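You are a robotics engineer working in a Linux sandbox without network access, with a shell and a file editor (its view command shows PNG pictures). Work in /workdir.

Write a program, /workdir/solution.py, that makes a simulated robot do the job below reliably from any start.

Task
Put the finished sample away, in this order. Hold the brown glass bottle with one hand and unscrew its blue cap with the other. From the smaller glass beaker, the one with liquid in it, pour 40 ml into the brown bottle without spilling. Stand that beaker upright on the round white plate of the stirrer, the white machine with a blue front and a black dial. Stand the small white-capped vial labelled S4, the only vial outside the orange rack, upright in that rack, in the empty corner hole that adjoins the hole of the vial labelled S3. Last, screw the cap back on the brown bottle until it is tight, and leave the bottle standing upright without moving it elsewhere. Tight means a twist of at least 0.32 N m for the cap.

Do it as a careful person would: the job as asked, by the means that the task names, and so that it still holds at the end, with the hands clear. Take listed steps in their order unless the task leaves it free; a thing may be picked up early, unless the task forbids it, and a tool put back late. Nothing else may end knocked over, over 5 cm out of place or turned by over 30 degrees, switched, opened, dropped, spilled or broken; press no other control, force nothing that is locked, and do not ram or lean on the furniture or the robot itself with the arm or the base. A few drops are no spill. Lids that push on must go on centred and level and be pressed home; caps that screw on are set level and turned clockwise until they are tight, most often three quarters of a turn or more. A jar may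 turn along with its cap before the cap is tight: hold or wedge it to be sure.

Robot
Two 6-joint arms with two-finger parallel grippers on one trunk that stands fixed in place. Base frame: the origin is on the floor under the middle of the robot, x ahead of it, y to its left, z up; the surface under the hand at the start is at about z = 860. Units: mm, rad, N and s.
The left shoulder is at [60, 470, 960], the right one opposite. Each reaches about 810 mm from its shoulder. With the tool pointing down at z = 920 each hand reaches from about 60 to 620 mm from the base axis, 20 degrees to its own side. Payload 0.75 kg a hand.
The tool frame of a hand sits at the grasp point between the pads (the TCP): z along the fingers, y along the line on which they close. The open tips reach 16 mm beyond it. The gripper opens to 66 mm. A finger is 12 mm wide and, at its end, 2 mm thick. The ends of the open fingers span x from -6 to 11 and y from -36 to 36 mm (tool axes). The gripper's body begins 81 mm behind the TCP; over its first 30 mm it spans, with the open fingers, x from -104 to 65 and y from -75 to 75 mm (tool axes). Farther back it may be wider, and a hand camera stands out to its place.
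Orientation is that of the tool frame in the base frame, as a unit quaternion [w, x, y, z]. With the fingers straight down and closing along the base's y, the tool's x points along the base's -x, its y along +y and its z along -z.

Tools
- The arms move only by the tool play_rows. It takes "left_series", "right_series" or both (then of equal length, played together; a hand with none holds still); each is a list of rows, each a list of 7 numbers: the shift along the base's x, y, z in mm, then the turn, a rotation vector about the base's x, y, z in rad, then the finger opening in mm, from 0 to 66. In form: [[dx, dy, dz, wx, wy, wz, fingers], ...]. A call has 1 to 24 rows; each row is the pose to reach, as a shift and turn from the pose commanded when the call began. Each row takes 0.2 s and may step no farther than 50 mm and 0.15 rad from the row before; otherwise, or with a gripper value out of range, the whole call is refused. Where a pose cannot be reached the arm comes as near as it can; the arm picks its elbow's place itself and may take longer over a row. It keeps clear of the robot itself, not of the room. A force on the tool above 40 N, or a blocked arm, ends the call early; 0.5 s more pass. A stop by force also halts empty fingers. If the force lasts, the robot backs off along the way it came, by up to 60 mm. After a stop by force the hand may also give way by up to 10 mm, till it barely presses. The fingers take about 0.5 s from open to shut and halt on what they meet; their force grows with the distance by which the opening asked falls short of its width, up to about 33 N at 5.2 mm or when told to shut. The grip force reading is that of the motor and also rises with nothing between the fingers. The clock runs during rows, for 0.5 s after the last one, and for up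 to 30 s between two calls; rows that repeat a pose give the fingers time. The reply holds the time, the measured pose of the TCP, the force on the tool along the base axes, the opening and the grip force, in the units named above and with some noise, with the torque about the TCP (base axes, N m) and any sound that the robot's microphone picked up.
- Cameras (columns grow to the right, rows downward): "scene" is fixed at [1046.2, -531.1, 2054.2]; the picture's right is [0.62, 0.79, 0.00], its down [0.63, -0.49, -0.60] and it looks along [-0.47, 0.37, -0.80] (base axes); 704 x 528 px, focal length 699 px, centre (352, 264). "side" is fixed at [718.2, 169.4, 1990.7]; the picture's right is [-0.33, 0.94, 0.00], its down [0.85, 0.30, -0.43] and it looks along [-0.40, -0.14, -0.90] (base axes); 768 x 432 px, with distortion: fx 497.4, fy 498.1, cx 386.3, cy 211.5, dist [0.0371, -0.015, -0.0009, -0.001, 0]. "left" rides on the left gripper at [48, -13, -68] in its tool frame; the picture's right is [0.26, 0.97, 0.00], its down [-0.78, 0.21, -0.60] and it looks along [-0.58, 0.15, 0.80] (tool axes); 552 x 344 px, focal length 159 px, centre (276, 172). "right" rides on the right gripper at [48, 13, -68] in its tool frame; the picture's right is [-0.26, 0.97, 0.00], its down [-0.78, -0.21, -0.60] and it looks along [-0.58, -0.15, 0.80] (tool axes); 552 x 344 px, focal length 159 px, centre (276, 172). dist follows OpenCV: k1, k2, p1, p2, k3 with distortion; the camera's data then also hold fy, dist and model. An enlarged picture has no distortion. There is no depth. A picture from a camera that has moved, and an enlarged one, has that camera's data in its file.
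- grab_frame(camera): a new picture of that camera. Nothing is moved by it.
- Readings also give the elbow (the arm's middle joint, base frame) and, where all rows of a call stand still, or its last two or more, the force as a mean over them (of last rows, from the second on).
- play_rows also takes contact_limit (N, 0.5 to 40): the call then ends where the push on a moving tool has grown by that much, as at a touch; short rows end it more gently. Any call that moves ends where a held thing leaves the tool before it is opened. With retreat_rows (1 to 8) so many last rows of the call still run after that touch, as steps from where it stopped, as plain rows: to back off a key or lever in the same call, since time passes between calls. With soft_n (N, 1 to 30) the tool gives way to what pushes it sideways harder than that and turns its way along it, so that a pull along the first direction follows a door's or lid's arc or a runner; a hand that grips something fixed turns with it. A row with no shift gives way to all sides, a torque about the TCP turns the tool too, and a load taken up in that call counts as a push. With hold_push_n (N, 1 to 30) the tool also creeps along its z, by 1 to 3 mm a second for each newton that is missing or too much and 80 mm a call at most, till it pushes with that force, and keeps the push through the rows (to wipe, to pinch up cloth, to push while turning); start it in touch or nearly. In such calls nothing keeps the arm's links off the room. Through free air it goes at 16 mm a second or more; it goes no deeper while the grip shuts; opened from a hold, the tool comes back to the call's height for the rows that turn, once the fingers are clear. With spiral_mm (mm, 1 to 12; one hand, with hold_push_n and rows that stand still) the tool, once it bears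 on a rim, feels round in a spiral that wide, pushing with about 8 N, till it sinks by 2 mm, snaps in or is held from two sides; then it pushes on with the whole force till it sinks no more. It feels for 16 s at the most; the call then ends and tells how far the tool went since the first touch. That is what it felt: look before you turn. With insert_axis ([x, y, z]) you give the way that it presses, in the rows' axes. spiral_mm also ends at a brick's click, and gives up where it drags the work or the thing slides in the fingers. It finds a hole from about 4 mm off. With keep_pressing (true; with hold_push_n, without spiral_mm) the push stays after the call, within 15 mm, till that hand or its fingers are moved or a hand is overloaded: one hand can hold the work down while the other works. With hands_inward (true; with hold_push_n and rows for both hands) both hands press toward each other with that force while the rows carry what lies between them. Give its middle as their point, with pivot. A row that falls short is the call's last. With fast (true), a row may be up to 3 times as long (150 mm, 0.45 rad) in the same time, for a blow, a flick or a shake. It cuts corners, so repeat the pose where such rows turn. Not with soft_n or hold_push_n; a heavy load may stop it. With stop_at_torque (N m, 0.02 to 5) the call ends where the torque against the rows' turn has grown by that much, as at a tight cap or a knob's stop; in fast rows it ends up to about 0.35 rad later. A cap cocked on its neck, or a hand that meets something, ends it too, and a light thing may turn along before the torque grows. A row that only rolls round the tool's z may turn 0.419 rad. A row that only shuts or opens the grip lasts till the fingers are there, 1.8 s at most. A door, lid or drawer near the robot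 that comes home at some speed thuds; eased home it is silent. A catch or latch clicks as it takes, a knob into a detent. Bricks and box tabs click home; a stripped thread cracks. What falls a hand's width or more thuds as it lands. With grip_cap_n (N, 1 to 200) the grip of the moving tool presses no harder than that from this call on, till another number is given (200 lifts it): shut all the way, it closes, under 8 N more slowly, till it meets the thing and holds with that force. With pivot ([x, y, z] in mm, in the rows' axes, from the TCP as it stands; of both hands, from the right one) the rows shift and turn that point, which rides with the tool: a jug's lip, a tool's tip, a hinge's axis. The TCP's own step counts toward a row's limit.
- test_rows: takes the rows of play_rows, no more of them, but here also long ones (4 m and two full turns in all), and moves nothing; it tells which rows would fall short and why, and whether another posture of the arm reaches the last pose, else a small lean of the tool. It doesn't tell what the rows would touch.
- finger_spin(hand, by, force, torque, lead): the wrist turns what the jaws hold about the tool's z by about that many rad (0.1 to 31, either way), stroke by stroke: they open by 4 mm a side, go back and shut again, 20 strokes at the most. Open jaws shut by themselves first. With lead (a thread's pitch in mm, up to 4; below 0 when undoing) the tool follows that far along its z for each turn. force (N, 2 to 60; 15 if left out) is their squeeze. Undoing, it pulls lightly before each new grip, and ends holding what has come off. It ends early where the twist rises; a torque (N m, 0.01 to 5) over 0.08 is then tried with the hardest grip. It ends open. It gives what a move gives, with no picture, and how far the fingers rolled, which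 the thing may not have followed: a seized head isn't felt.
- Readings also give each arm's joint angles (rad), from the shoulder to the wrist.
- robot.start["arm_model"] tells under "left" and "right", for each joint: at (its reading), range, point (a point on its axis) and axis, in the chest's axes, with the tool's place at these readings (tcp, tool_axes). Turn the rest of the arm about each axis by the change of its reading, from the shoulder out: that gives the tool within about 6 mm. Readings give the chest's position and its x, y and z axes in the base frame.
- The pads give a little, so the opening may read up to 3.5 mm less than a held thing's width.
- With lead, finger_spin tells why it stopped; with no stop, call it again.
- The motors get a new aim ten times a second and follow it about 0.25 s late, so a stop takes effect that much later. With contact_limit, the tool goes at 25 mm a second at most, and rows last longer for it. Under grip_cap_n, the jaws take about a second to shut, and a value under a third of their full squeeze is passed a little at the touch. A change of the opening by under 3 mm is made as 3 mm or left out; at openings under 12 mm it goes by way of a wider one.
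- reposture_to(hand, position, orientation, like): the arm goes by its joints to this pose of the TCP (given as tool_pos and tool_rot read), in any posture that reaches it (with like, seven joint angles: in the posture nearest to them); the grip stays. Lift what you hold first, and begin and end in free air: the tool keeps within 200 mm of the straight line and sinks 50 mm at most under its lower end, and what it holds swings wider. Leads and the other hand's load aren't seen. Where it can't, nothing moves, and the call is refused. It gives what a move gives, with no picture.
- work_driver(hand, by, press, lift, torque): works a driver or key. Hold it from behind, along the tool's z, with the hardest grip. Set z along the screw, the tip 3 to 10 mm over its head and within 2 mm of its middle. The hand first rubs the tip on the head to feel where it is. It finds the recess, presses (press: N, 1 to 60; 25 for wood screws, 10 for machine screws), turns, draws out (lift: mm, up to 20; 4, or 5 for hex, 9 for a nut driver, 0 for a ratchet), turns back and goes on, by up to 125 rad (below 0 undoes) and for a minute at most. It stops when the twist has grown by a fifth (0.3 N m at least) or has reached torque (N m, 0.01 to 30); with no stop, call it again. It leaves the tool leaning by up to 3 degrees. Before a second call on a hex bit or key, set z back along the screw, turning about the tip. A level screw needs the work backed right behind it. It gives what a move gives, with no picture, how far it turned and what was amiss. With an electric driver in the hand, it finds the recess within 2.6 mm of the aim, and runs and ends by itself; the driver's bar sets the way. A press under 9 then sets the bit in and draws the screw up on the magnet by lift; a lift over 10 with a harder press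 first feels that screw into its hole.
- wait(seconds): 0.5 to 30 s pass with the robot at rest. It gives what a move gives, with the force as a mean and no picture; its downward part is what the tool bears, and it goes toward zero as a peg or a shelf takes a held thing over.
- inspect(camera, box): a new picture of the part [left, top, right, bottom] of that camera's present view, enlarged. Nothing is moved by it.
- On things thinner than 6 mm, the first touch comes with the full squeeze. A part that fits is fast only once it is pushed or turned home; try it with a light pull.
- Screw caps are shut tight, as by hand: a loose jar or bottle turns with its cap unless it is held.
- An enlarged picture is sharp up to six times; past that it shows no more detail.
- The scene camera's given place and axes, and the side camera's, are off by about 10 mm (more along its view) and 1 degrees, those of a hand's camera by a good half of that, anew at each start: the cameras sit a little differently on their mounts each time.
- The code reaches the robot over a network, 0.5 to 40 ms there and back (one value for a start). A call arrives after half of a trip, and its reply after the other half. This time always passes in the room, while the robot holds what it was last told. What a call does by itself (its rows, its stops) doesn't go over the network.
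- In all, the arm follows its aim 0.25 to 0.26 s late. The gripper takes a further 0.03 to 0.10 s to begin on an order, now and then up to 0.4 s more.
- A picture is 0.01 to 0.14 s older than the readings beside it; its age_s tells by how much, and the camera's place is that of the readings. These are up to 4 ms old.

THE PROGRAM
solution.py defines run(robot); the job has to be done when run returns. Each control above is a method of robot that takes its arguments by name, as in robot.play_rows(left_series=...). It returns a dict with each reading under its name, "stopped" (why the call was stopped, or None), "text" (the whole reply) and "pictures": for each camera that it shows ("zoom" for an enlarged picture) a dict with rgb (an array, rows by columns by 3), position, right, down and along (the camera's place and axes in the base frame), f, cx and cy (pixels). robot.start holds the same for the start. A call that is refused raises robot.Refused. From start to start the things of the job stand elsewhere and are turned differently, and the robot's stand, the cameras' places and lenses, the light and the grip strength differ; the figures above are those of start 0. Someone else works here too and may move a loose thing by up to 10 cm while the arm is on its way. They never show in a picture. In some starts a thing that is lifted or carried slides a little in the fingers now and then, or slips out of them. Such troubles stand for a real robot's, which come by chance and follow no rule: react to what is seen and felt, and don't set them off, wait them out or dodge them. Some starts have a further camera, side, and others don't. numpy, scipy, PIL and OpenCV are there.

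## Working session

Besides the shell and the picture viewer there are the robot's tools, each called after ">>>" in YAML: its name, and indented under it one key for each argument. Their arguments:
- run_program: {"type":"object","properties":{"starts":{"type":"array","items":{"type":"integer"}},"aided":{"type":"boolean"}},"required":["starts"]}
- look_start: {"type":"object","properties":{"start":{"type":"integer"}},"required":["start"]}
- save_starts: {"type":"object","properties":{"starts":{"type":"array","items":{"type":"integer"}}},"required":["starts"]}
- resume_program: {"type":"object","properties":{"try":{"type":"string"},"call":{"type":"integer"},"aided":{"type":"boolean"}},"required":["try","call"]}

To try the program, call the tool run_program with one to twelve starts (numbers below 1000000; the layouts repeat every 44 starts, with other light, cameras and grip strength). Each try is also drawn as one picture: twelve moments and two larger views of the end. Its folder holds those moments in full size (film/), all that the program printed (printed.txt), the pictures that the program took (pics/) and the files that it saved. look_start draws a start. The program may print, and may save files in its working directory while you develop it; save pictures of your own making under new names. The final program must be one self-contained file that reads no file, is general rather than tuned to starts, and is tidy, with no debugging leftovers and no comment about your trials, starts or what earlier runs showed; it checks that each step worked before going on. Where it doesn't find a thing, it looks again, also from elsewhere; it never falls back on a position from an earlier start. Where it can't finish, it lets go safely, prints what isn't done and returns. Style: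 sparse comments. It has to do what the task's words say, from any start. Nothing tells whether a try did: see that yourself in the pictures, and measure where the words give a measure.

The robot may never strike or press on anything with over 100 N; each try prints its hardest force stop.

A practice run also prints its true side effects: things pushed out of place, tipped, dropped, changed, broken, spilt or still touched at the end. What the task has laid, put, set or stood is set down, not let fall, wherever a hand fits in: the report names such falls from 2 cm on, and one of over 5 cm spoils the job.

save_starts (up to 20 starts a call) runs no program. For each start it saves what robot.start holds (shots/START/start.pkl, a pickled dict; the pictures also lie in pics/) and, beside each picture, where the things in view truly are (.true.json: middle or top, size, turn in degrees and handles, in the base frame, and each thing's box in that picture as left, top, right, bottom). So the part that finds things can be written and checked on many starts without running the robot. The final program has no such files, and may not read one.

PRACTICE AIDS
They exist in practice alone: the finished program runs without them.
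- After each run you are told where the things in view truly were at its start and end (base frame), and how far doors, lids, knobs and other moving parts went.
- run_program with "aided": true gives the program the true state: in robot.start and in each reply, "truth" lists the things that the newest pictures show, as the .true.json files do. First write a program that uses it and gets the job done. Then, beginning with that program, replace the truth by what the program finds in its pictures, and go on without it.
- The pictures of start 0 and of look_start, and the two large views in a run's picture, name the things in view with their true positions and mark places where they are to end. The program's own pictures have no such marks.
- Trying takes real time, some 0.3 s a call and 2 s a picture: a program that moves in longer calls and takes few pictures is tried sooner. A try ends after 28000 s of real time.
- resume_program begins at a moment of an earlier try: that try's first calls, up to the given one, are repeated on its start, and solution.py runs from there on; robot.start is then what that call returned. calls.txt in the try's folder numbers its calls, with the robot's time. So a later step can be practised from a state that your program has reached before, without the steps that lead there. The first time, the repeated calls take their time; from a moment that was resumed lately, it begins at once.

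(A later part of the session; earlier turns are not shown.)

```bash
cd /workdir; ls -R runs/004_start5; cat runs/004_start5/calls.txt; cat > tools/mont.py <<'E'
import sys
from PIL import Image, ImageDraw
# usage: mont.py out cols width files...
out,cols,w=sys.argv[1],int(sys.argv[2]),int(sys.argv[3]); fs=sys.argv[4:]
ims=[Image.open(f).convert('RGB') for f in fs]
ims=[i.resize((w,int(i.height*w/i.width)),Image.LANCZOS) for i in ims]
h=max(i.height for i in ims)
W=Image.new('RGB',(cols*w,h*((len(ims)+cols-1)//cols)))
for k,i in enumerate(ims):
    ImageDraw.Draw(i).text((3,3),fs[k].split('/')[-1][:-4],fill=(255,255,0))
    W.paste(i,(k%cols*w,k//cols*h))
W.save(out)
E
python3 tools/mont.py v/a.png 3 660 runs/004_start5/pics/*zoom*.png
```

```text
runs/004_start5:
calls.txt
film
film.png
pics
printed.txt
solution.py

runs/004_start5/film:
00_0s.png
01_0s.png
02_0s.png
03_0s.png
04_0s.png
05_0s.png
06_0s.png
07_0s.png
08_0s.png
09_0s.png
10_0s.png
11_0s.png

runs/004_start5/pics:
000_left.json
000_left.png
000_right.json
000_right.png
000_scene.json
000_scene.png
000_side.json
000_side.png
001_zoom.json
001_zoom.png
002_zoom.json
002_zoom.png
003_zoom.json
003_zoom.png
004_zoom.json
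004_zoom.png
005_zoom.json
005_zoom.png
1 0.1 s inspect
2 0.1 s inspect
3 0.2 s inspect
4 0.2 s inspect
5 0.3 s inspect
```

View /workdir/v/a.png

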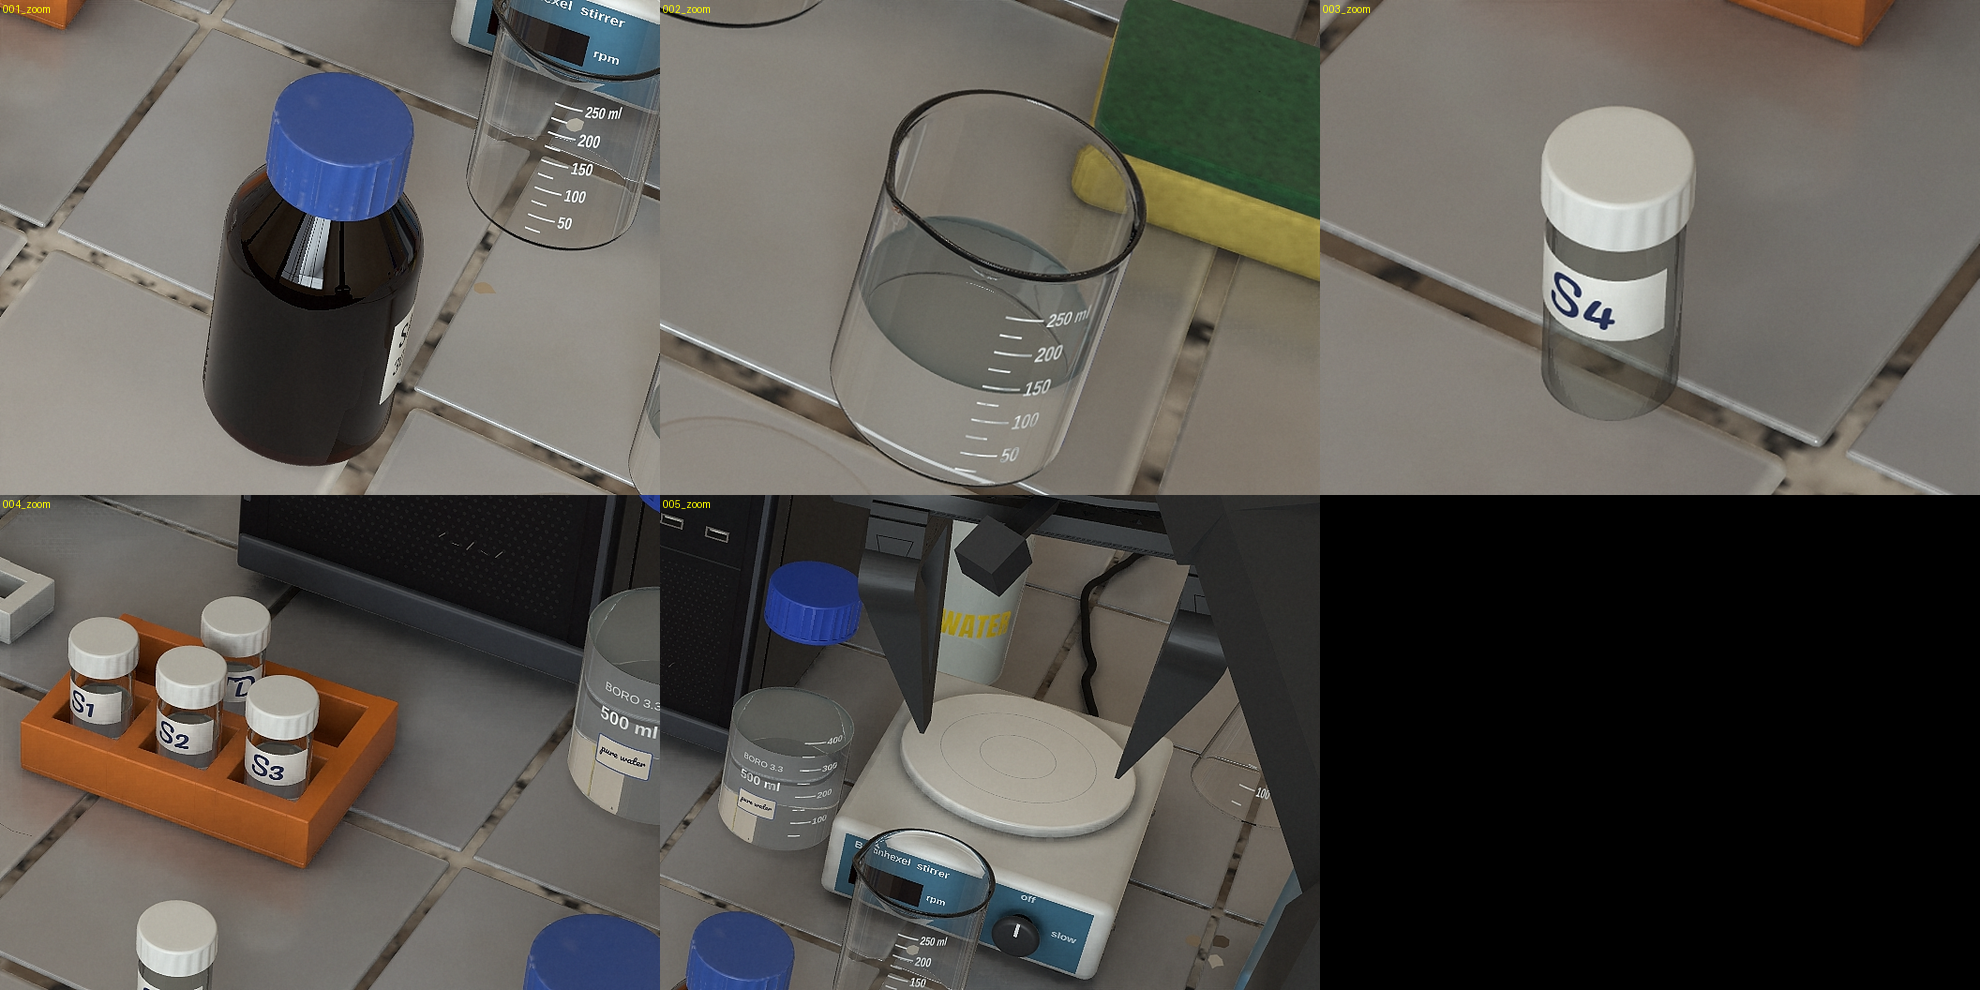

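```bash
cd /workdir; cat > solution.py <<'E'
import numpy as np, os, time, sys
def run(robot):
    print(os.getcwd(), os.path.exists('/workdir/tools/mont.py'), sys.version)
    t=time.time()
    o=robot.play_rows(right_series=[[0,0,-10*(i+1),0,0,0,66] for i in range(5)])
    print(time.time()-t, list(o), list(o['pictures'])); print(o['text'])
    t=time.time()
    o=robot.test_rows(right_series=[[300,300,-100,0,0,0,66]])
    print(time.time()-t,o)
    o=robot.wait(seconds=0.5); print(o['text'])
    t=time.time()
    o=robot.grab_frame(camera='right'); print(time.time()-t,list(o), o['text'])
    t=time.time()
    o=robot.inspect(camera='right',box=[138,86,414,258]); print(time.time()-t,list(o), o['text'],{k:(x.shape if k=='rgb' else x) for k,x in o['pictures']['zoom'].items()})
    t=time.time()
    o=robot.inspect(camera='right',box=[0,0,552,344]); print(time.time()-t,{k:(x.shape if k=='rgb' else x) for k,x in o['pictures']['zoom'].items()})
    o=robot.inspect(camera='right',box=[200,50,300,300]); print({k:(x.shape if k=='rgb' else x) for k,x in o['pictures']['zoom'].items()})
    for d in (1,1,1,1,2,2,-1,-1,-1,-1,-2,-2,-2):
        o=robot.play_rows(right_series=[[d,d,d,0,0,0,66]]); print(d,o['right_tool_pos'],o['right_tool_rot'],o['right_ft_force'],o['t'])
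E
```

```text
(no output)
```

>>> run_program:
  starts: [0]

```text
start 0: the program ran to its end; ended at 12 s after 20 calls; force stops 0; side effects: none; picture: runs/005_start0/film.png
truly, at the start (base frame, mm): lab bottle middle [338.0, -192.0, 928.0], turned -178.0 degrees; small beaker middle [437.0, -277.0, 896.0], turned 143.0 degrees; stirrer plate top [700.0, -220.0, 930.0], turned -90.0 degrees; sample vial middle [400.0, 0.0, 888.0], turned -90.0 degrees; vial rack back third hole top [583.0, 34.0, 864.0], turned -87.0 degrees; cap middle [338.0, -192.0, 989.0], turned -178.0 degrees; fluorescence detector zero key middle [601.0, 540.0, 992.0], slid to -0.0 (shut 0.0, open 1.0); fluorescence detector ex key middle [600.0, 560.0, 999.0], slid to -0.0 (shut 0.0, open 1.0); fluorescence detector digit two key middle [599.0, 594.0, 999.0], slid to -0.0 (shut 0.0, open 1.0); fluorescence detector read key middle [601.0, 540.0, 961.0], slid to -0.0 (shut 0.0, open 1.0); fluorescence detector ok key middle [600.0, 568.0, 953.0], slid to -0.0 (shut 0.0, open 1.0); medium beaker middle [535.0, -210.0, 907.0], turned -70.0 degrees; sponge middle [525.0, -350.0, 873.0]; cell lid middle [694.0, 411.0, 1059.0], turned to -0.0 degrees (shut 0.0, open 120.0); measuring cylinder middle [540.0, -540.0, 985.0], turned -90.0 degrees; glass syringe middle [537.0, 274.0, 865.0], turned 86.0 degrees
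truly, at the end (base frame, mm): lab bottle middle [338.0, -192.0, 928.0], turned -178.0 degrees; small beaker middle [437.0, -277.0, 896.0], turned 143.0 degrees; stirrer plate top [700.0, -220.0, 930.0], turned -90.0 degrees; sample vial middle [400.0, 0.0, 888.0], turned -90.0 degrees; vial rack back third hole top [583.0, 34.0, 864.0], turned -87.0 degrees; cap middle [338.0, -192.0, 989.0], turned -178.0 degrees; fluorescence detector zero key middle [601.0, 540.0, 992.0], slid to -0.0 (shut 0.0, open 1.0); fluorescence detector ex key middle [600.0, 560.0, 999.0], slid to -0.0 (shut 0.0, open 1.0); fluorescence detector digit two key middle [599.0, 594.0, 999.0], slid to -0.0 (shut 0.0, open 1.0); medium beaker middle [535.0, -210.0, 907.0], turned -70.0 degrees; fluorescence detector read key middle [601.0, 540.0, 961.0], slid to -0.0 (shut 0.0, open 1.0); sponge middle [525.0, -350.0, 873.0]; fluorescence detector ok key middle [600.0, 568.0, 953.0], slid to -0.0 (shut 0.0, open 1.0); stirrer dial middle [586.0, -259.0, 894.0], turned to 0.0 degrees (shut 0.0, open 180.0); measuring cylinder middle [540.0, -540.0, 985.0], turned -90.0 degrees; vial cap middle [400.0, 0.0, 914.0], turned -90.0 degrees
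truly, parts that move: fluorescence detector zero key slides from 0 (shut) to 1 (open) mm: -0 at the start, -0 to -0 on the way, -0 at the end; fluorescence detector ex key slides from 0 (shut) to 1 (open) mm: -0 at the start, -0 to -0 on the way, -0 at the end; fluorescence detector digit two key slides from 0 (shut) to 1 (open) mm: -0 at the start, -0 to -0 on the way, -0 at the end; fluorescence detector read key slides from 0 (shut) to 1 (open) mm: -0 at the start, -0 to -0 on the way, -0 at the end; fluorescence detector ok key slides from 0 (shut) to 1 (open) mm: -0 at the start, -0 to -0 on the way, -0 at the end; cell lid turns from 0 (shut) to 120 (open) degrees: -0 at the start, -0 to -0 on the way, -0 at the end; stirrer dial turns from 0 (shut) to 180 (open) degrees: 0 at the start, 0 to 0 on the way, 0 at the end
left_elbow: [17.0, 469.8, 1263.1]
right_tool_pos: [290.9, -300.7, 1150.5]
right_tool_rot: [-0.01, -0.002, 1.0, -0.005]
right_ft_force: [10.9, 8.0, 11.1]
right_mean force: [11.47, 8.11, 11.75]
right_ft_torque: [-0.19, 0.39, -0.04]
right_grip_width: 66.1
right_gripper_force: 0.1
right_joint angles: [0.632, -0.187, 0.0, 1.471, 0.003, 1.878, 0.628]
right_elbow: [61.7, -468.1, 1266.1]
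chest position: [-0.0, -0.0, 960.0]
chest axes: [[1.0, 0.0, 0.0], [0.0, 1.0, 0.0], [0.0, 0.0, 1.0]]
0.5136759281158447 ['stopped', 'text', 'taken', 'pictures'] taken
0.44144630432128906 ['stopped', 'text', '2.00 times; it has an f, cx and cy of its own', 'pictures'] 2.00 times; it has an f, cx and cy of its own {'position': array([ 244.4, -287.5, 1219.2]), 'right': array([ 0.2529,  0.9673, -0.016 ]), 'down': array([ 0.7874, -0.1962,  0.5843]), 'along': array([ 0.5621, -0.1604, -0.8113]), 'f': 317.5, 'cx': 276.0, 'cy': 172.0, 'age_s': 0.037, 'rgb': (344, 552, 3)}
0.3395521640777588 {'position': array([ 244.4, -287.5, 1219.2]), 'right': array([ 0.2529,  0.9673, -0.016 ]), 'down': array([ 0.7874, -0.1962,  0.5843]), 'along': array([ 0.5621, -0.1604, -0.8113]), 'f': 158.8, 'cx': 276.0, 'cy': 172.0, 'age_s': 0.014, 'rgb': (344, 552, 3)}
{'position': array([ 244.4, -287.5, 1219.2]), 'right': array([ 0.2529,  0.9673, -0.016 ]), 'down': array([ 0.7874, -0.1962,  0.5843]), 'along': array([ 0.5621, -0.1604, -0.8113]), 'f': 218.5, 'cx': 311.8, 'cy': 167.9, 'age_s': 0.034, 'rgb': (344, 552, 3)}
1 [290.8, -300.7, 1150.5] [-0.01, -0.002, 1.0, -0.005] [2.4, 0.8, -1.2] 3.3
1 [291.0, -300.6, 1151.0] [-0.009, -0.002, 1.0, -0.005] [-4.7, -2.4, -10.6] 4.0
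1 [291.3, -300.2, 1154.2] [-0.005, -0.002, 1.0, -0.003] [-5.2, -4.2, -12.4] 4.8
1 [291.9, -299.8, 1157.3] [-0.003, -0.002, 1.0, -0.001] [-9.2, -6.7, -13.3] 5.5
2 [293.3, -298.6, 1159.8] [-0.001, -0.002, 1.0, 0.0] [-9.6, -7.9, -13.4] 6.2
2 [295.8, -296.8, 1162.0] [-0.001, -0.002, 1.0, 0.0] [-10.1, -7.2, -13.8] 6.9
-1 [296.4, -296.5, 1162.5] [-0.002, -0.002, 1.0, 0.0] [-0.1, 0.3, 1.8] 7.6
-1 [296.3, -296.6, 1160.5] [-0.003, -0.002, 1.0, -0.001] [5.8, 4.6, 9.8] 8.3
-1 [296.1, -296.7, 1157.9] [-0.005, -0.002, 1.0, -0.003] [6.8, 6.6, 10.3] 9.1
-1 [295.9, -297.2, 1155.5] [-0.008, -0.001, 1.0, -0.004] [9.0, 8.2, 12.0] 9.8
-2 [294.4, -298.7, 1152.8] [-0.01, -0.001, 1.0, -0.006] [10.5, 8.7, 10.6] 10.5
-2 [291.7, -300.5, 1151.4] [-0.01, -0.001, 1.0, -0.006] [11.3, 9.5, 12.2] 11.2
-2 [289.1, -302.8, 1149.4] [-0.009, -0.001, 1.0, -0.005] [10.8, 9.1, 11.5] 11.9
```

```bash
cd /workdir; head -c 2500 runs/005_start0/printed.txt; ls runs/005_start0 runs/005_start0/pics | head -40
```

```text
/workdir/runs/005_start0 True 3.13.15 (main, Aug  5 2026, 12:25:43) [GCC 15.3.0]
0.8723621368408203 ['stopped', 'text', 't', 'left_tool_pos', 'left_tool_rot', 'left_ft_force', 'left_ft_torque', 'left_grip_width', 'left_gripper_force', 'left_joint angles', 'left_elbow', 'right_tool_pos', 'right_tool_rot', 'right_ft_force', 'right_ft_torque', 'right_grip_width', 'right_gripper_force', 'right_joint angles', 'right_elbow', "right joints allow a turn about the tool's z of", 'chest position', 'chest axes', 'pictures'] []
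t: 1.6
left_tool_pos: [300.4, 470.2, 1158.2]
left_tool_rot: [-0.004, 0.001, 1.0, 0.0]
left_ft_force: [-2.7, 0.4, -1.3]
left_ft_torque: [-0.07, 0.11, -0.03]
left_grip_width: 66.1
left_gripper_force: 0.1
left_joint angles: [-0.002, -0.337, 0.0, 1.585, 0.0, 1.901, -0.003]
left_elbow: [17.0, 469.8, 1263.1]
right_tool_pos: [290.9, -300.7, 1150.8]
right_tool_rot: [-0.01, -0.002, 1.0, -0.005]
right_ft_force: [11.6, 8.5, 11.5]
right_ft_torque: [-0.2, 0.38, 0.03]
right_grip_width: 66.1
right_gripper_force: 0.0
right_joint angles: [0.632, -0.185, 0.0, 1.47, 0.003, 1.88, 0.628]
right_elbow: [63.2, -468.0, 1266.0]
right joints allow a turn about the tool's z of: [2.269, -3.665]
chest position: [-0.0, -0.0, 960.0]
chest axes: [[1.0, 0.0, 0.0], [0.0, 1.0, 0.0], [0.0, 0.0, 1.0]]
0.10204076766967773 {'stopped': None, 'text': 'right hand would fall short: row 1 (row 1: the arm is stretched; short by 212.0 mm and 0.0 rad; no clear posture reaches the last pose from here)', 'right hand would fall short': 'row 1 (row 1: the arm is stretched; short by 212.0 mm and 0.0 rad; no clear posture reaches the last pose from here)', 'pictures': {}}
t: 2.6
left_tool_pos: [300.5, 470.2, 1158.3]
left_tool_rot: [-0.004, 0.001, 1.0, 0.0]
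left_ft_force: [-2.1, -0.1, -2.3]
left_mean force: [-1.64, 0.51, -1.63]
left_ft_torque: [-0.04, 0.12, -0.04]
left_grip_width: 66.1
left_gripper_force: 0.1
left_joint angles: [-0.002, -0.337, 0.0, 1.585, 0.0, 1.901, -0.003]
left_elbow: [17.0, 469.8, 1263.1]
right_tool_pos: [290.9, -300.7, 1150.5]
right_tool_rot: [-0.01, -0.002, 1.0, -0.005]
right_ft_force: [10.9, 8.0, 11.1]
right_mean force: [11.47, 8.11, 11.75]
right_ft_torque: [-0.19, 0.39, -0.04]
right_grip_width: 66.1
right_gripper_force: 0.1
right_joint angles: [0.632, -0.187, 0.0, 1.471, 0.003, 1.878, 0.628]
right_elbow: [61.7, -468.1, 1266.1]
chest position: [-0.0, -0.0, 960.0]
chest axes: [[1.0, 0.0, 0.0], [0.0, 1.0, 0.0], [0.0, 0.0, 1.0]]
0.5136759281158447 ['stopped', 'text', 'taken', 'pruns/005_start0:
calls.txt
film
film.png
pics
printed.txt
solution.py

runs/005_start0/pics:
000_left.json
000_left.png
000_right.json
000_right.png
000_scene.json
000_scene.png
000_side.json
000_side.png
004_right.json
004_right.png
005_zoom.json
005_zoom.png
006_zoom.json
006_zoom.png
007_zoom.json
007_zoom.png
```

```bash
cd /workdir; mkdir -p dev; cat > dev/kin.py <<'E'
import numpy as np, pickle
from scipy.spatial.transform import Rotation as Rot
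IDX=[0,1,3,4,5,6]
def rv(v): return Rot.from_rotvec(v).as_matrix()
def lg(R): return Rot.from_matrix(R).as_rotvec()
def quat(q): return Rot.from_quat([q[1],q[2],q[3],q[0]]).as_matrix()
def unit(v): v=np.asarray(v,float); return v/np.linalg.norm(v)
def rx(a): c,s=np.cos(a),np.sin(a); return np.array([[1,0,0],[0,c,-s],[0,s,c]])
def ry(a): c,s=np.cos(a),np.sin(a); return np.array([[c,0,s],[0,1,0],[-s,0,c]])
def rz(a): c,s=np.cos(a),np.sin(a); return np.array([[c,-s,0],[s,c,0],[0,0,1]])
L1=np.hypot(300,60); A1=np.arctan2(60,300); L2=300.; L3=199.7
LO=np.array([-3.054,-1.815,0.035,-3.054,-1.8326,-3.054]); HI=np.array([3.054,1.2217,3.1067,3.054,2.199,3.054])
class Kin:
    "joint signs as for the right arm"
    def __init__(s,side):
        s.sg=np.array([1,1,1,1,1,1.]) if side=='right' else np.array([-1,1,1,-1,1,-1.])
        s.base=np.array([60,-470. if side=='right' else 470.,960])
    def chain(s,q):
        R0=rz(q[0]); R1=R0@ry(q[1]+A1); e=s.base+R1[:,2]*L1
        R2=R0@ry(q[1]+q[2]); w=e+R2[:,2]*L2
        R3=R2@rz(q[3]); R4=R3@ry(q[4]); R5=R4@rz(q[5]); p=w+R5[:,2]*L3
        return R5,p,np.array([R0[:,2],R0[:,1],R0[:,1],R2[:,2],R3[:,1],R4[:,2]]),np.array([s.base,s.base,e,w,w,w])
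    def fk(s,q): return s.chain(q)[:2]
    def jac(s,q):
        R,p,ax,pt=s.chain(q); return np.vstack([np.cross(ax,p-pt).T,ax.T])
    def ik(s,R,p,near):
        w=p-R[:,2]*L3-s.base; r=np.hypot(w[0],w[1]); d=np.hypot(r,w[2])
        c=(d*d-L1*L1-L2*L2)/(2*L1*L2)
        if abs(c)>1: return None
        b=np.arccos(c); q0=np.arctan2(w[1],w[0])
        a=np.arctan2(r,w[2])-np.arctan2(L2*np.sin(b),L1+L2*np.cos(b))
        q1=a-A1; q2=b+A1
        M=(rz(q0)@ry(q1+q2)).T@R; best=None
        for sg in (1,-1):
            q4=sg*np.arccos(np.clip(M[2,2],-1,1)); q3=np.arctan2(sg*M[1,2],sg*M[0,2]); q5=np.arctan2(sg*M[2,1],-sg*M[2,0])
            q=np.array([q0,q1,q2,q3,q4,q5])
            if np.all(q>=LO) and np.all(q<=HI) and (best is None or np.abs(q-near).sum()<np.abs(best-near).sum()): best=q
        return best
def tool(yaw,pitch,roll=0):
    "yaw: heading, pitch: down from level, roll about z"
    return rz(yaw)@ry(np.pi/2+pitch)@rz(roll)
E
python3 - <<'E'
import sys; sys.path.insert(0,'/workdir/dev')
from kin import *
np.set_printoptions(precision=4,suppress=True)
for i in (0,1,2,5):
  s=pickle.load(open(f'/workdir/shots/{i}/start.pkl','rb'))
  for side in('left','right'):
    k=Kin(side); m=s['arm_model'][side]; q=np.array(m['at'])[IDX]*k.sg
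    R,p,ax,pt=k.chain(q); print(side,p-np.array(m['tcp'])-[0,0,960],lg(R@np.array(m['tool_axes'])),pt[2]-m['point'][3]-[0,0,960],pt[3]-m['point'][5]-[0,0,960],k.ik(R,p,q)-q,s[side+'_tool_pos'])
E
```

```text
left [ 0.3496 -0.049   0.1988] [-0.      0.0007 -0.0009] [ 0.3854 -0.0444  0.1008] [ 0.4489 -0.0456  0.1931] [ 0. -0.  0.  0. -0.  0.] [300.5, 470.2, 1158.2]
right [0.2692 0.2091 0.1413] [0.     0.0009 0.0008] [0.3437 0.2434 0.1035] [0.3823 0.2086 0.0352] [-0. -0.  0.  0. -0.  0.] [289.2, -302.8, 1203.8]
left [ 0.31   -0.0173  0.1846] [-0.      0.0007 -0.0007] [ 0.3795 -0.0037  0.186 ] [0.4423 0.0503 0.1783] [ 0. -0.  0.  0. -0.  0.] [300.4, 469.6, 1157.9]
right [0.1842 0.337  0.0305] [0.0002 0.0008 0.0008] [ 0.3263  0.3484 -0.1254] [ 0.2743  0.2922 -0.0797] [ 0.  0. -0. -0.  0.  0.] [302.0, -186.8, 1203.0]
left [0.3608 0.0135 0.1683] [ 0.      0.0008 -0.0009] [0.3915 0.0337 0.1156] [ 0.4373 -0.0194  0.1603] [-0.  0. -0. -0.  0. -0.] [300.4, 470.1, 1158.1]
right [ 0.2432  0.3629 -0.059 ] [-0.0001  0.0009  0.0008] [ 0.2971  0.4004 -0.002 ] [ 0.3622  0.3994 -0.0666] [ 0.  0. -0. -0.  0.  0.] [286.8, -208.1, 1203.7]
left [0.3184 0.0436 0.1782] [ 0.      0.0009 -0.0007] [ 0.4279 -0.0257  0.1787] [ 0.3911 -0.0237  0.1711] [-0. -0.  0. -0. -0. -0.] [300.1, 469.7, 1158.0]
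right [0.2992 0.2735 0.1029] [-0.0001  0.0009  0.0008] [0.4189 0.2694 0.1121] [0.3486 0.3057 0.0939] [ 0.  0. -0. -0.  0. -0.] [277.3, -312.6, 1203.9]
```

```bash
cd /workdir; sed -i 's/L1=np.hypot(300,60); A1=np.arctan2(60,300); L2=300.; L3=199.7/L1=np.hypot(300,59.55); A1=np.arctan2(59.55,300); L2=300.; L3=199.8/' dev/kin.py
cat > dev/base.py <<'E'
from kin import *
import pickle
class Log:
    def __init__(s,robot):
        s.r=robot; s.start=robot.start; s.Refused=robot.Refused; s.rec=[]; s.tag=None; s.last=robot.start
        s.add('start',{},robot.start)
    def add(s,n,kw,o):
        o2=dict(o); o2['pictures']={c:{k:v for k,v in p.items() if k!='rgb'} for c,p in o.get('pictures',{}).items()}
        s.rec.append(dict(call=n,kw=kw,out=o2,tag=s.tag))
        with open('log.pkl','ab') as f: pickle.dump(s.rec[-1],f)
    def __getattr__(s,n):
        def f(**kw):
            o=getattr(s.r,n)(**kw); s.add(n,kw,o)
            if 'left_tool_pos' in o: s.last=o
            return o
        return f
def load(path):
    out=[]
    with open(path+'/log.pkl','rb') as f:
        while True:
            try: out.append(pickle.load(f))
            except EOFError: return out
class Arm:
    def __init__(s,robot,side):
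        s.r=robot; s.side=side; s.k=Kin(side); s.grip=robot.last[side+'_grip_width']; s.grip=min(s.grip,66); s.qc=s.q()
    def pose(s): o=s.r.last; return quat(o[s.side+'_tool_rot']),np.array(o[s.side+'_tool_pos'])
    def q(s):
        q=np.array(s.r.last[s.side+'_joint angles'])[IDX]*s.k.sg
        return q
    def rows(s,qs,grip=None):
        R0,p0=s.k.fk(s.qc); out=[]
        for q in qs:
            R,p=s.k.fk(q); out.append([*map(float,p-p0),*map(float,lg(R@R0.T)),float(s.grip if grip is None else grip)])
        return out
    def goq(s,q,step=40,hold=0,**kw):
        R0,p0=s.k.fk(s.qc); n=1
        while True:
            qs=[s.qc+(q-s.qc)*(i+1)/n for i in range(n)]
            P=[s.k.fk(x) for x in [s.qc]+qs]
            if all(np.linalg.norm(P[i+1][1]-P[i][1])<step and np.linalg.norm(lg(P[i+1][0]@P[i][0].T))<0.14*step/45 for i in range(n)): break
            n+=1
        qs+= [q]*hold
        for i in range(0,len(qs),20):
            part=qs[i:i+20]; s.r.tag=dict(side=s.side,qc=part[-1].copy())
            o=s.r.play_rows(**{s.side+'_series':s.rows(part)},**kw); s.qc=part[-1].copy()
            if o['stopped']: print('stopped',o['stopped']); break
        return o
    def go(s,R,p,**kw):
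        q=s.k.ik(R,np.array(p,float),s.qc)
        if q is None: print('no ik',p); return None
        return s.goq(q,**kw)
E
cat > solution.py <<'E'
import sys; sys.path.insert(0,'/workdir/dev')
from base import *
def proj(c,p):
    d=np.array(p,float)-c['position']; z=d@c['along']
    return c['cx']+c['f']*(d@c['right'])/z, c['cy']+c['f']*(d@c['down'])/z, z
def run(robot):
    r=Log(robot); rng=np.random.default_rng(1)
    A={s:Arm(r,s) for s in('left','right')}
    home={s:A[s].qc.copy() for s in A}
    for side in('right','left'):
        a=A[side]; n=0
        while n<30:
            p=np.array([rng.uniform(270,480),rng.uniform(-380,50) if side=='right' else rng.uniform(-150,300),rng.uniform(1085,1170)])
            yaw=np.arctan2(*(p-a.k.base)[[1,0]])+rng.uniform(-.3,.3)
            if n<15: R=tool(yaw,rng.uniform(1.2,1.75),rng.uniform(-1.5,1.5))
            else: R=tool(yaw,rng.uniform(.3,1.0),rng.uniform(1.6,2.9))
            q=a.k.ik(R,p,a.qc)
            if q is None or q[2]<.5 or abs(q[3])>1.2: continue
            n+=1; o=a.goq(q,hold=2); r.grab_frame(camera=side)
        a.goq(home[side])
E
```

```text
(no output)
```

>>> run_program:
  starts: [0,12]
  aided: true

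```text
start 0: the program ran to its end; ended at 176 s after 127 calls; force stops 0; side effects: none; picture: runs/006_start0/film.png
truly, at the start (base frame, mm): lab bottle middle [338.0, -192.0, 928.0], turned -178.0 degrees; small beaker middle [437.0, -277.0, 896.0], turned 143.0 degrees; stirrer plate top [700.0, -220.0, 930.0], turned -90.0 degrees; sample vial middle [400.0, 0.0, 888.0], turned -90.0 degrees; vial rack back third hole top [583.0, 34.0, 864.0], turned -87.0 degrees; cap middle [338.0, -192.0, 989.0], turned -178.0 degrees; fluorescence detector zero key middle [601.0, 540.0, 992.0], slid to -0.0 (shut 0.0, open 1.0); fluorescence detector ex key middle [600.0, 560.0, 999.0], slid to -0.0 (shut 0.0, open 1.0); fluorescence detector digit two key middle [599.0, 594.0, 999.0], slid to -0.0 (shut 0.0, open 1.0); fluorescence detector read key middle [601.0, 540.0, 961.0], slid to -0.0 (shut 0.0, open 1.0); fluorescence detector ok key middle [600.0, 568.0, 953.0], slid to -0.0 (shut 0.0, open 1.0); medium beaker middle [535.0, -210.0, 907.0], turned -70.0 degrees; sponge middle [525.0, -350.0, 873.0]; cell lid middle [694.0, 411.0, 1059.0], turned to -0.0 degrees (shut 0.0, open 120.0); measuring cylinder middle [540.0, -540.0, 985.0], turned -90.0 degrees; glass syringe middle [537.0, 274.0, 865.0], turned 86.0 degrees
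truly, at the end (base frame, mm): lab bottle middle [338.0, -192.0, 928.0], turned -178.0 degrees; small beaker middle [437.0, -277.0, 896.0], turned 143.0 degrees; stirrer plate top [700.0, -220.0, 930.0], turned -90.0 degrees; sample vial middle [400.0, 0.0, 888.0], turned -90.0 degrees; vial rack back third hole top [583.0, 34.0, 864.0], turned -87.0 degrees; cap middle [338.0, -192.0, 989.0], turned -178.0 degrees; medium beaker middle [535.0, -210.0, 907.0], turned -70.0 degrees; cell lid middle [694.0, 411.0, 1059.0], turned to -0.0 degrees (shut 0.0, open 120.0); sponge middle [525.0, -350.0, 873.0]; glass syringe middle [537.0, 274.0, 865.0], turned 86.0 degrees; measuring cylinder middle [540.0, -540.0, 985.0], turned -90.0 degrees; stirrer dial middle [586.0, -259.0, 894.0], turned to 0.0 degrees (shut 0.0, open 180.0); vial cap middle [400.0, 0.0, 914.0], turned -90.0 degrees; sealed reference cell middle [608.0, 289.0, 891.0], turned -94.0 degrees; mixer cup middle [630.0, -430.0, 951.0], slid to -0.0 (shut 0.0, open 4.0); sealed reference cell middle [606.0, 263.0, 891.0], turned -94.0 degrees
truly, parts that move: fluorescence detector zero key slides from 0 (shut) to 1 (open) mm: -0 at the start, -0 to -0 on the way, -0 at the end; fluorescence detector ex key slides from 0 (shut) to 1 (open) mm: -0 at the start, -0 to -0 on the way, -0 at the end; fluorescence detector digit two key slides from 0 (shut) to 1 (open) mm: -0 at the start, -0 to -0 on the way, -0 at the end; fluorescence detector read key slides from 0 (shut) to 1 (open) mm: -0 at the start, -0 to -0 on the way, -0 at the end; fluorescence detector ok key slides from 0 (shut) to 1 (open) mm: -0 at the start, -0 to -0 on the way, -0 at the end; cell lid turns from 0 (shut) to 120 (open) degrees: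 -0 at the start, -0 to -0 on the way, -0 at the end; stirrer dial turns from 0 (shut) to 180 (open) degrees: 0 at the start, 0 to 0 on the way, 0 at the end; mixer cup slides from 0 (shut) to 4 (open) mm: -0 at the start, -0 to -0 on the way, -0 at the end

start 12: the program ran to its end; ended at 179 s after 128 calls; force stops 0; side effects: none; picture: runs/006_start12/film.png
truly, at the start (base frame, mm): lab bottle middle [349.0, -109.0, 928.0], turned 161.0 degrees; small beaker middle [377.0, -206.0, 896.0], turned 101.0 degrees; stirrer plate top [700.0, -120.0, 930.0], turned -90.0 degrees; sample vial middle [400.0, 100.0, 888.0], turned -90.0 degrees; vial rack back third hole top [583.0, 134.0, 864.0], turned -87.0 degrees; measuring cylinder middle [540.0, -440.0, 985.0], turned -90.0 degrees; jar lid middle [535.0, -620.0, 929.0], turned -100.0 degrees; weighing dish middle [538.0, -535.0, 871.0], turned -90.0 degrees; fluorescence detector zero key middle [601.0, 641.0, 992.0], slid to -0.0 (shut 0.0, open 1.0); salt jar middle [535.0, -620.0, 896.0], turned -100.0 degrees; glass syringe middle [537.0, 374.0, 865.0], turned 86.0 degrees; cap middle [349.0, -109.0, 989.0], turned 161.0 degrees; fluorescence detector read key middle [601.0, 641.0, 961.0], slid to -0.0 (shut 0.0, open 1.0); cell lid middle [694.0, 511.0, 1059.0], turned to -0.0 degrees (shut 0.0, open 120.0); bottle cap middle [560.0, -735.0, 983.0], turned -80.0 degrees; mixer cup middle [630.0, -330.0, 951.0], slid to -0.0 (shut 0.0, open 4.0)
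truly, at the end (base frame, mm): lab bottle middle [349.0, -109.0, 928.0], turned 161.0 degrees; small beaker middle [377.0, -206.0, 896.0], turned 101.0 degrees; stirrer plate top [700.0, -120.0, 930.0], turned -90.0 degrees; sample vial middle [400.0, 100.0, 888.0], turned -90.0 degrees; vial rack back third hole top [583.0, 134.0, 864.0], turned -87.0 degrees; measuring cylinder middle [540.0, -440.0, 985.0], turned -90.0 degrees; jar lid middle [535.0, -620.0, 929.0], turned -100.0 degrees; weighing dish middle [538.0, -535.0, 871.0], turned -90.0 degrees; glass syringe middle [537.0, 374.0, 865.0], turned 86.0 degrees; salt jar middle [535.0, -620.0, 896.0], turned -100.0 degrees; cap middle [349.0, -109.0, 989.0], turned 161.0 degrees; cell lid middle [694.0, 511.0, 1059.0], turned to -0.0 degrees (shut 0.0, open 120.0); syringe plunger middle [531.0, 296.0, 865.0], slid to -0.0 (shut 0.0, open 60.0); sealed reference cell middle [608.0, 389.0, 891.0], turned -94.0 degrees; bottle cap middle [560.0, -735.0, 983.0], turned -80.0 degrees; mixer cup middle [630.0, -330.0, 951.0], slid to -0.0 (shut 0.0, open 4.0)
truly, parts that move: fluorescence detector zero key slides from 0 (shut) to 1 (open) mm: -0 at the start, -0 to -0 on the way, -0 at the end; fluorescence detector read key slides from 0 (shut) to 1 (open) mm: -0 at the start, -0 to -0 on the way, -0 at the end; cell lid turns from 0 (shut) to 120 (open) degrees: -0 at the start, -0 to -0 on the way, -0 at the end; mixer cup slides from 0 (shut) to 4 (open) mm: -0 at the start, -0 to -0 on the way, -0 at the end; stirrer dial turns from 0 (shut) to 180 (open) degrees: 0 at the start, 0 to 0 on the way, 0 at the end; fluorescence detector ok key slides from 0 (shut) to 1 (open) mm: -0 at the start, -0 to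 -0 on the way, -0 at the end; spare computer power button slides from 0 (shut) to 2 (open) mm: -0 at the start, -0 to -0 on the way, -0 at the end; syringe plunger slides from 0 (shut) to 60 (open) mm: -0 at the start, -0 to -0 on the way, -0 at the end
```

```bash
cd /workdir; ls runs/006_start0/pics | sed -n '9,20p'; cat > dev/an1.py <<'E'
from base import *
import matplotlib; matplotlib.use('Agg')
E
python3 -c "import matplotlib" ; python3 -c "import cv2,scipy; print(cv2.__version__,scipy.__version__)"; cat > dev/an1.py <<'E'
from base import *
np.set_printoptions(precision=1,suppress=True,linewidth=200)
for run in ('006_start0','006_start12'):
  L=load('/workdir/runs/'+run)
  for side in ('right','left'):
    k=Kin(side); E=[];T=[];D=[];Q=[]; prev=None
    for i,c in enumerate(L):
        if c['call']=='play_rows' and c['tag']['side']==side:
            o=c['out']; q=np.array(o[side+'_joint angles'])[IDX]*k.sg; qc=c['tag']['qc']
            if prev is not None and i+1<len(L) and L[i+1]['call']=='grab_frame':
                J=k.jac(q); J[:3]/=1000
                E.append((qc-q)*1000); T.append(J.T@np.r_[o.get(side+'_mean force',o[side+'_ft_force']),o[side+'_ft_torque']]); D.append(qc-prev); Q.append(q)
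            prev=qc
    E,T,D=map(np.array,(E,T,D))
    print(run,side)
    for j in range(6):
        m=D[:,j]>.03; n=D[:,j]<-.03
        print(j,'+ %.1f sd %.1f  - %.1f sd %.1f'%(E[m,j].mean(),E[m,j].std(),E[n,j].mean(),E[n,j].std()),' tau + %.2f sd %.2f - %.2f sd %.2f'%(T[m,j].mean(),T[m,j].std(),T[n,j].mean(),T[n,j].std()))
E
cd dev; python3 an1.py; cd ..; python3 tools/mont.py v/a.png 4 480 $(ls runs/006_start0/pics/*right.png | sed -n '2,30p' | awk 'NR%4==0')  $(ls runs/006_start0/pics/*left.png | sed -n '2,30p' | awk 'NR%6==0')
```

```text
002_right.json
002_right.png
005_right.json
005_right.png
007_right.json
007_right.png
009_right.json
009_right.png
012_right.json
012_right.png
014_right.json
014_right.png
4.12.0 1.16.1
006_start0 right
0 + -2.7 sd 7.1  - -5.9 sd 10.1  tau + -0.11 sd 0.45 - 0.10 sd 0.38
1 + 7.3 sd 8.3  - -18.2 sd 9.2  tau + 1.93 sd 0.88 - -0.12 sd 0.54
2 + 2.9 sd 12.6  - -13.7 sd 10.8  tau + -4.26 sd 0.67 - 5.61 sd 0.71
3 + 23.8 sd 25.9  - 28.0 sd 35.1  tau + -0.03 sd 0.16 - 0.05 sd 0.17
4 + -5.1 sd 12.1  - -9.8 sd 11.6  tau + -0.21 sd 3.24 - -0.56 sd 2.88
5 + -17.3 sd 24.3  - -29.9 sd 33.7  tau + 0.00 sd 0.04 - 0.02 sd 0.06
006_start0 left
0 + 1.0 sd 6.4  - -1.7 sd 2.9  tau + -0.28 sd 0.55 - 0.38 sd 0.29
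1 + -5.9 sd 10.3  - -34.6 sd 8.7  tau + 2.16 sd 1.59 - 0.38 sd 1.46
2 + 10.9 sd 11.2  - -0.3 sd 16.2  tau + -4.72 sd 0.83 - 5.34 sd 1.22
3 + 17.3 sd 25.4  - -0.4 sd 10.1  tau + -0.03 sd 0.19 - -0.08 sd 0.22
4 + -10.6 sd 14.8  - -15.6 sd 13.2  tau + 1.92 sd 3.15 - -1.29 sd 3.16
5 + -6.9 sd 17.7  - -10.6 sd 19.6  tau + -0.01 sd 0.05 - -0.01 sd 0.04
006_start12 right
0 + -3.6 sd 4.4  - -9.0 sd 6.4  tau + -0.25 sd 0.49 - 0.32 sd 0.32
1 + 1.7 sd 5.3  - -24.0 sd 6.8  tau + 1.79 sd 0.76 - -0.21 sd 0.63
2 + 7.7 sd 8.9  - -10.2 sd 8.1  tau + -4.15 sd 0.78 - 5.22 sd 0.61
3 + 29.6 sd 31.4  - 26.1 sd 30.7  tau + -0.08 sd 0.16 - 0.10 sd 0.16
4 + -5.7 sd 13.7  - -8.5 sd 13.8  tau + -0.19 sd 3.02 - -0.76 sd 2.79
5 + -13.9 sd 16.1  - -33.9 sd 37.7  tau + -0.03 sd 0.07 - -0.00 sd 0.07
006_start12 left
0 + 0.0 sd 5.4  - -1.2 sd 5.0  tau + -0.32 sd 0.56 - 0.46 sd 0.37
1 + -2.9 sd 5.4  - -34.2 sd 8.0  tau + 2.16 sd 1.79 - 0.15 sd 1.61
2 + 10.9 sd 8.4  - -4.5 sd 9.4  tau + -5.08 sd 0.94 - 5.52 sd 1.21
3 + 13.1 sd 19.6  - 0.1 sd 10.1  tau + -0.01 sd 0.23 - -0.03 sd 0.19
4 + -8.9 sd 12.5  - -16.5 sd 9.6  tau + 1.78 sd 3.35 - -1.35 sd 3.38
5 + -2.9 sd 18.2  - -6.7 sd 11.4  tau + -0.02 sd 0.05 - 0.02 sd 0.04Traceback (most recent call last):
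  File "<string>", line 1, in <module>
    import matplotlib
ModuleNotFoundError: No module named 'matplotlib'
```

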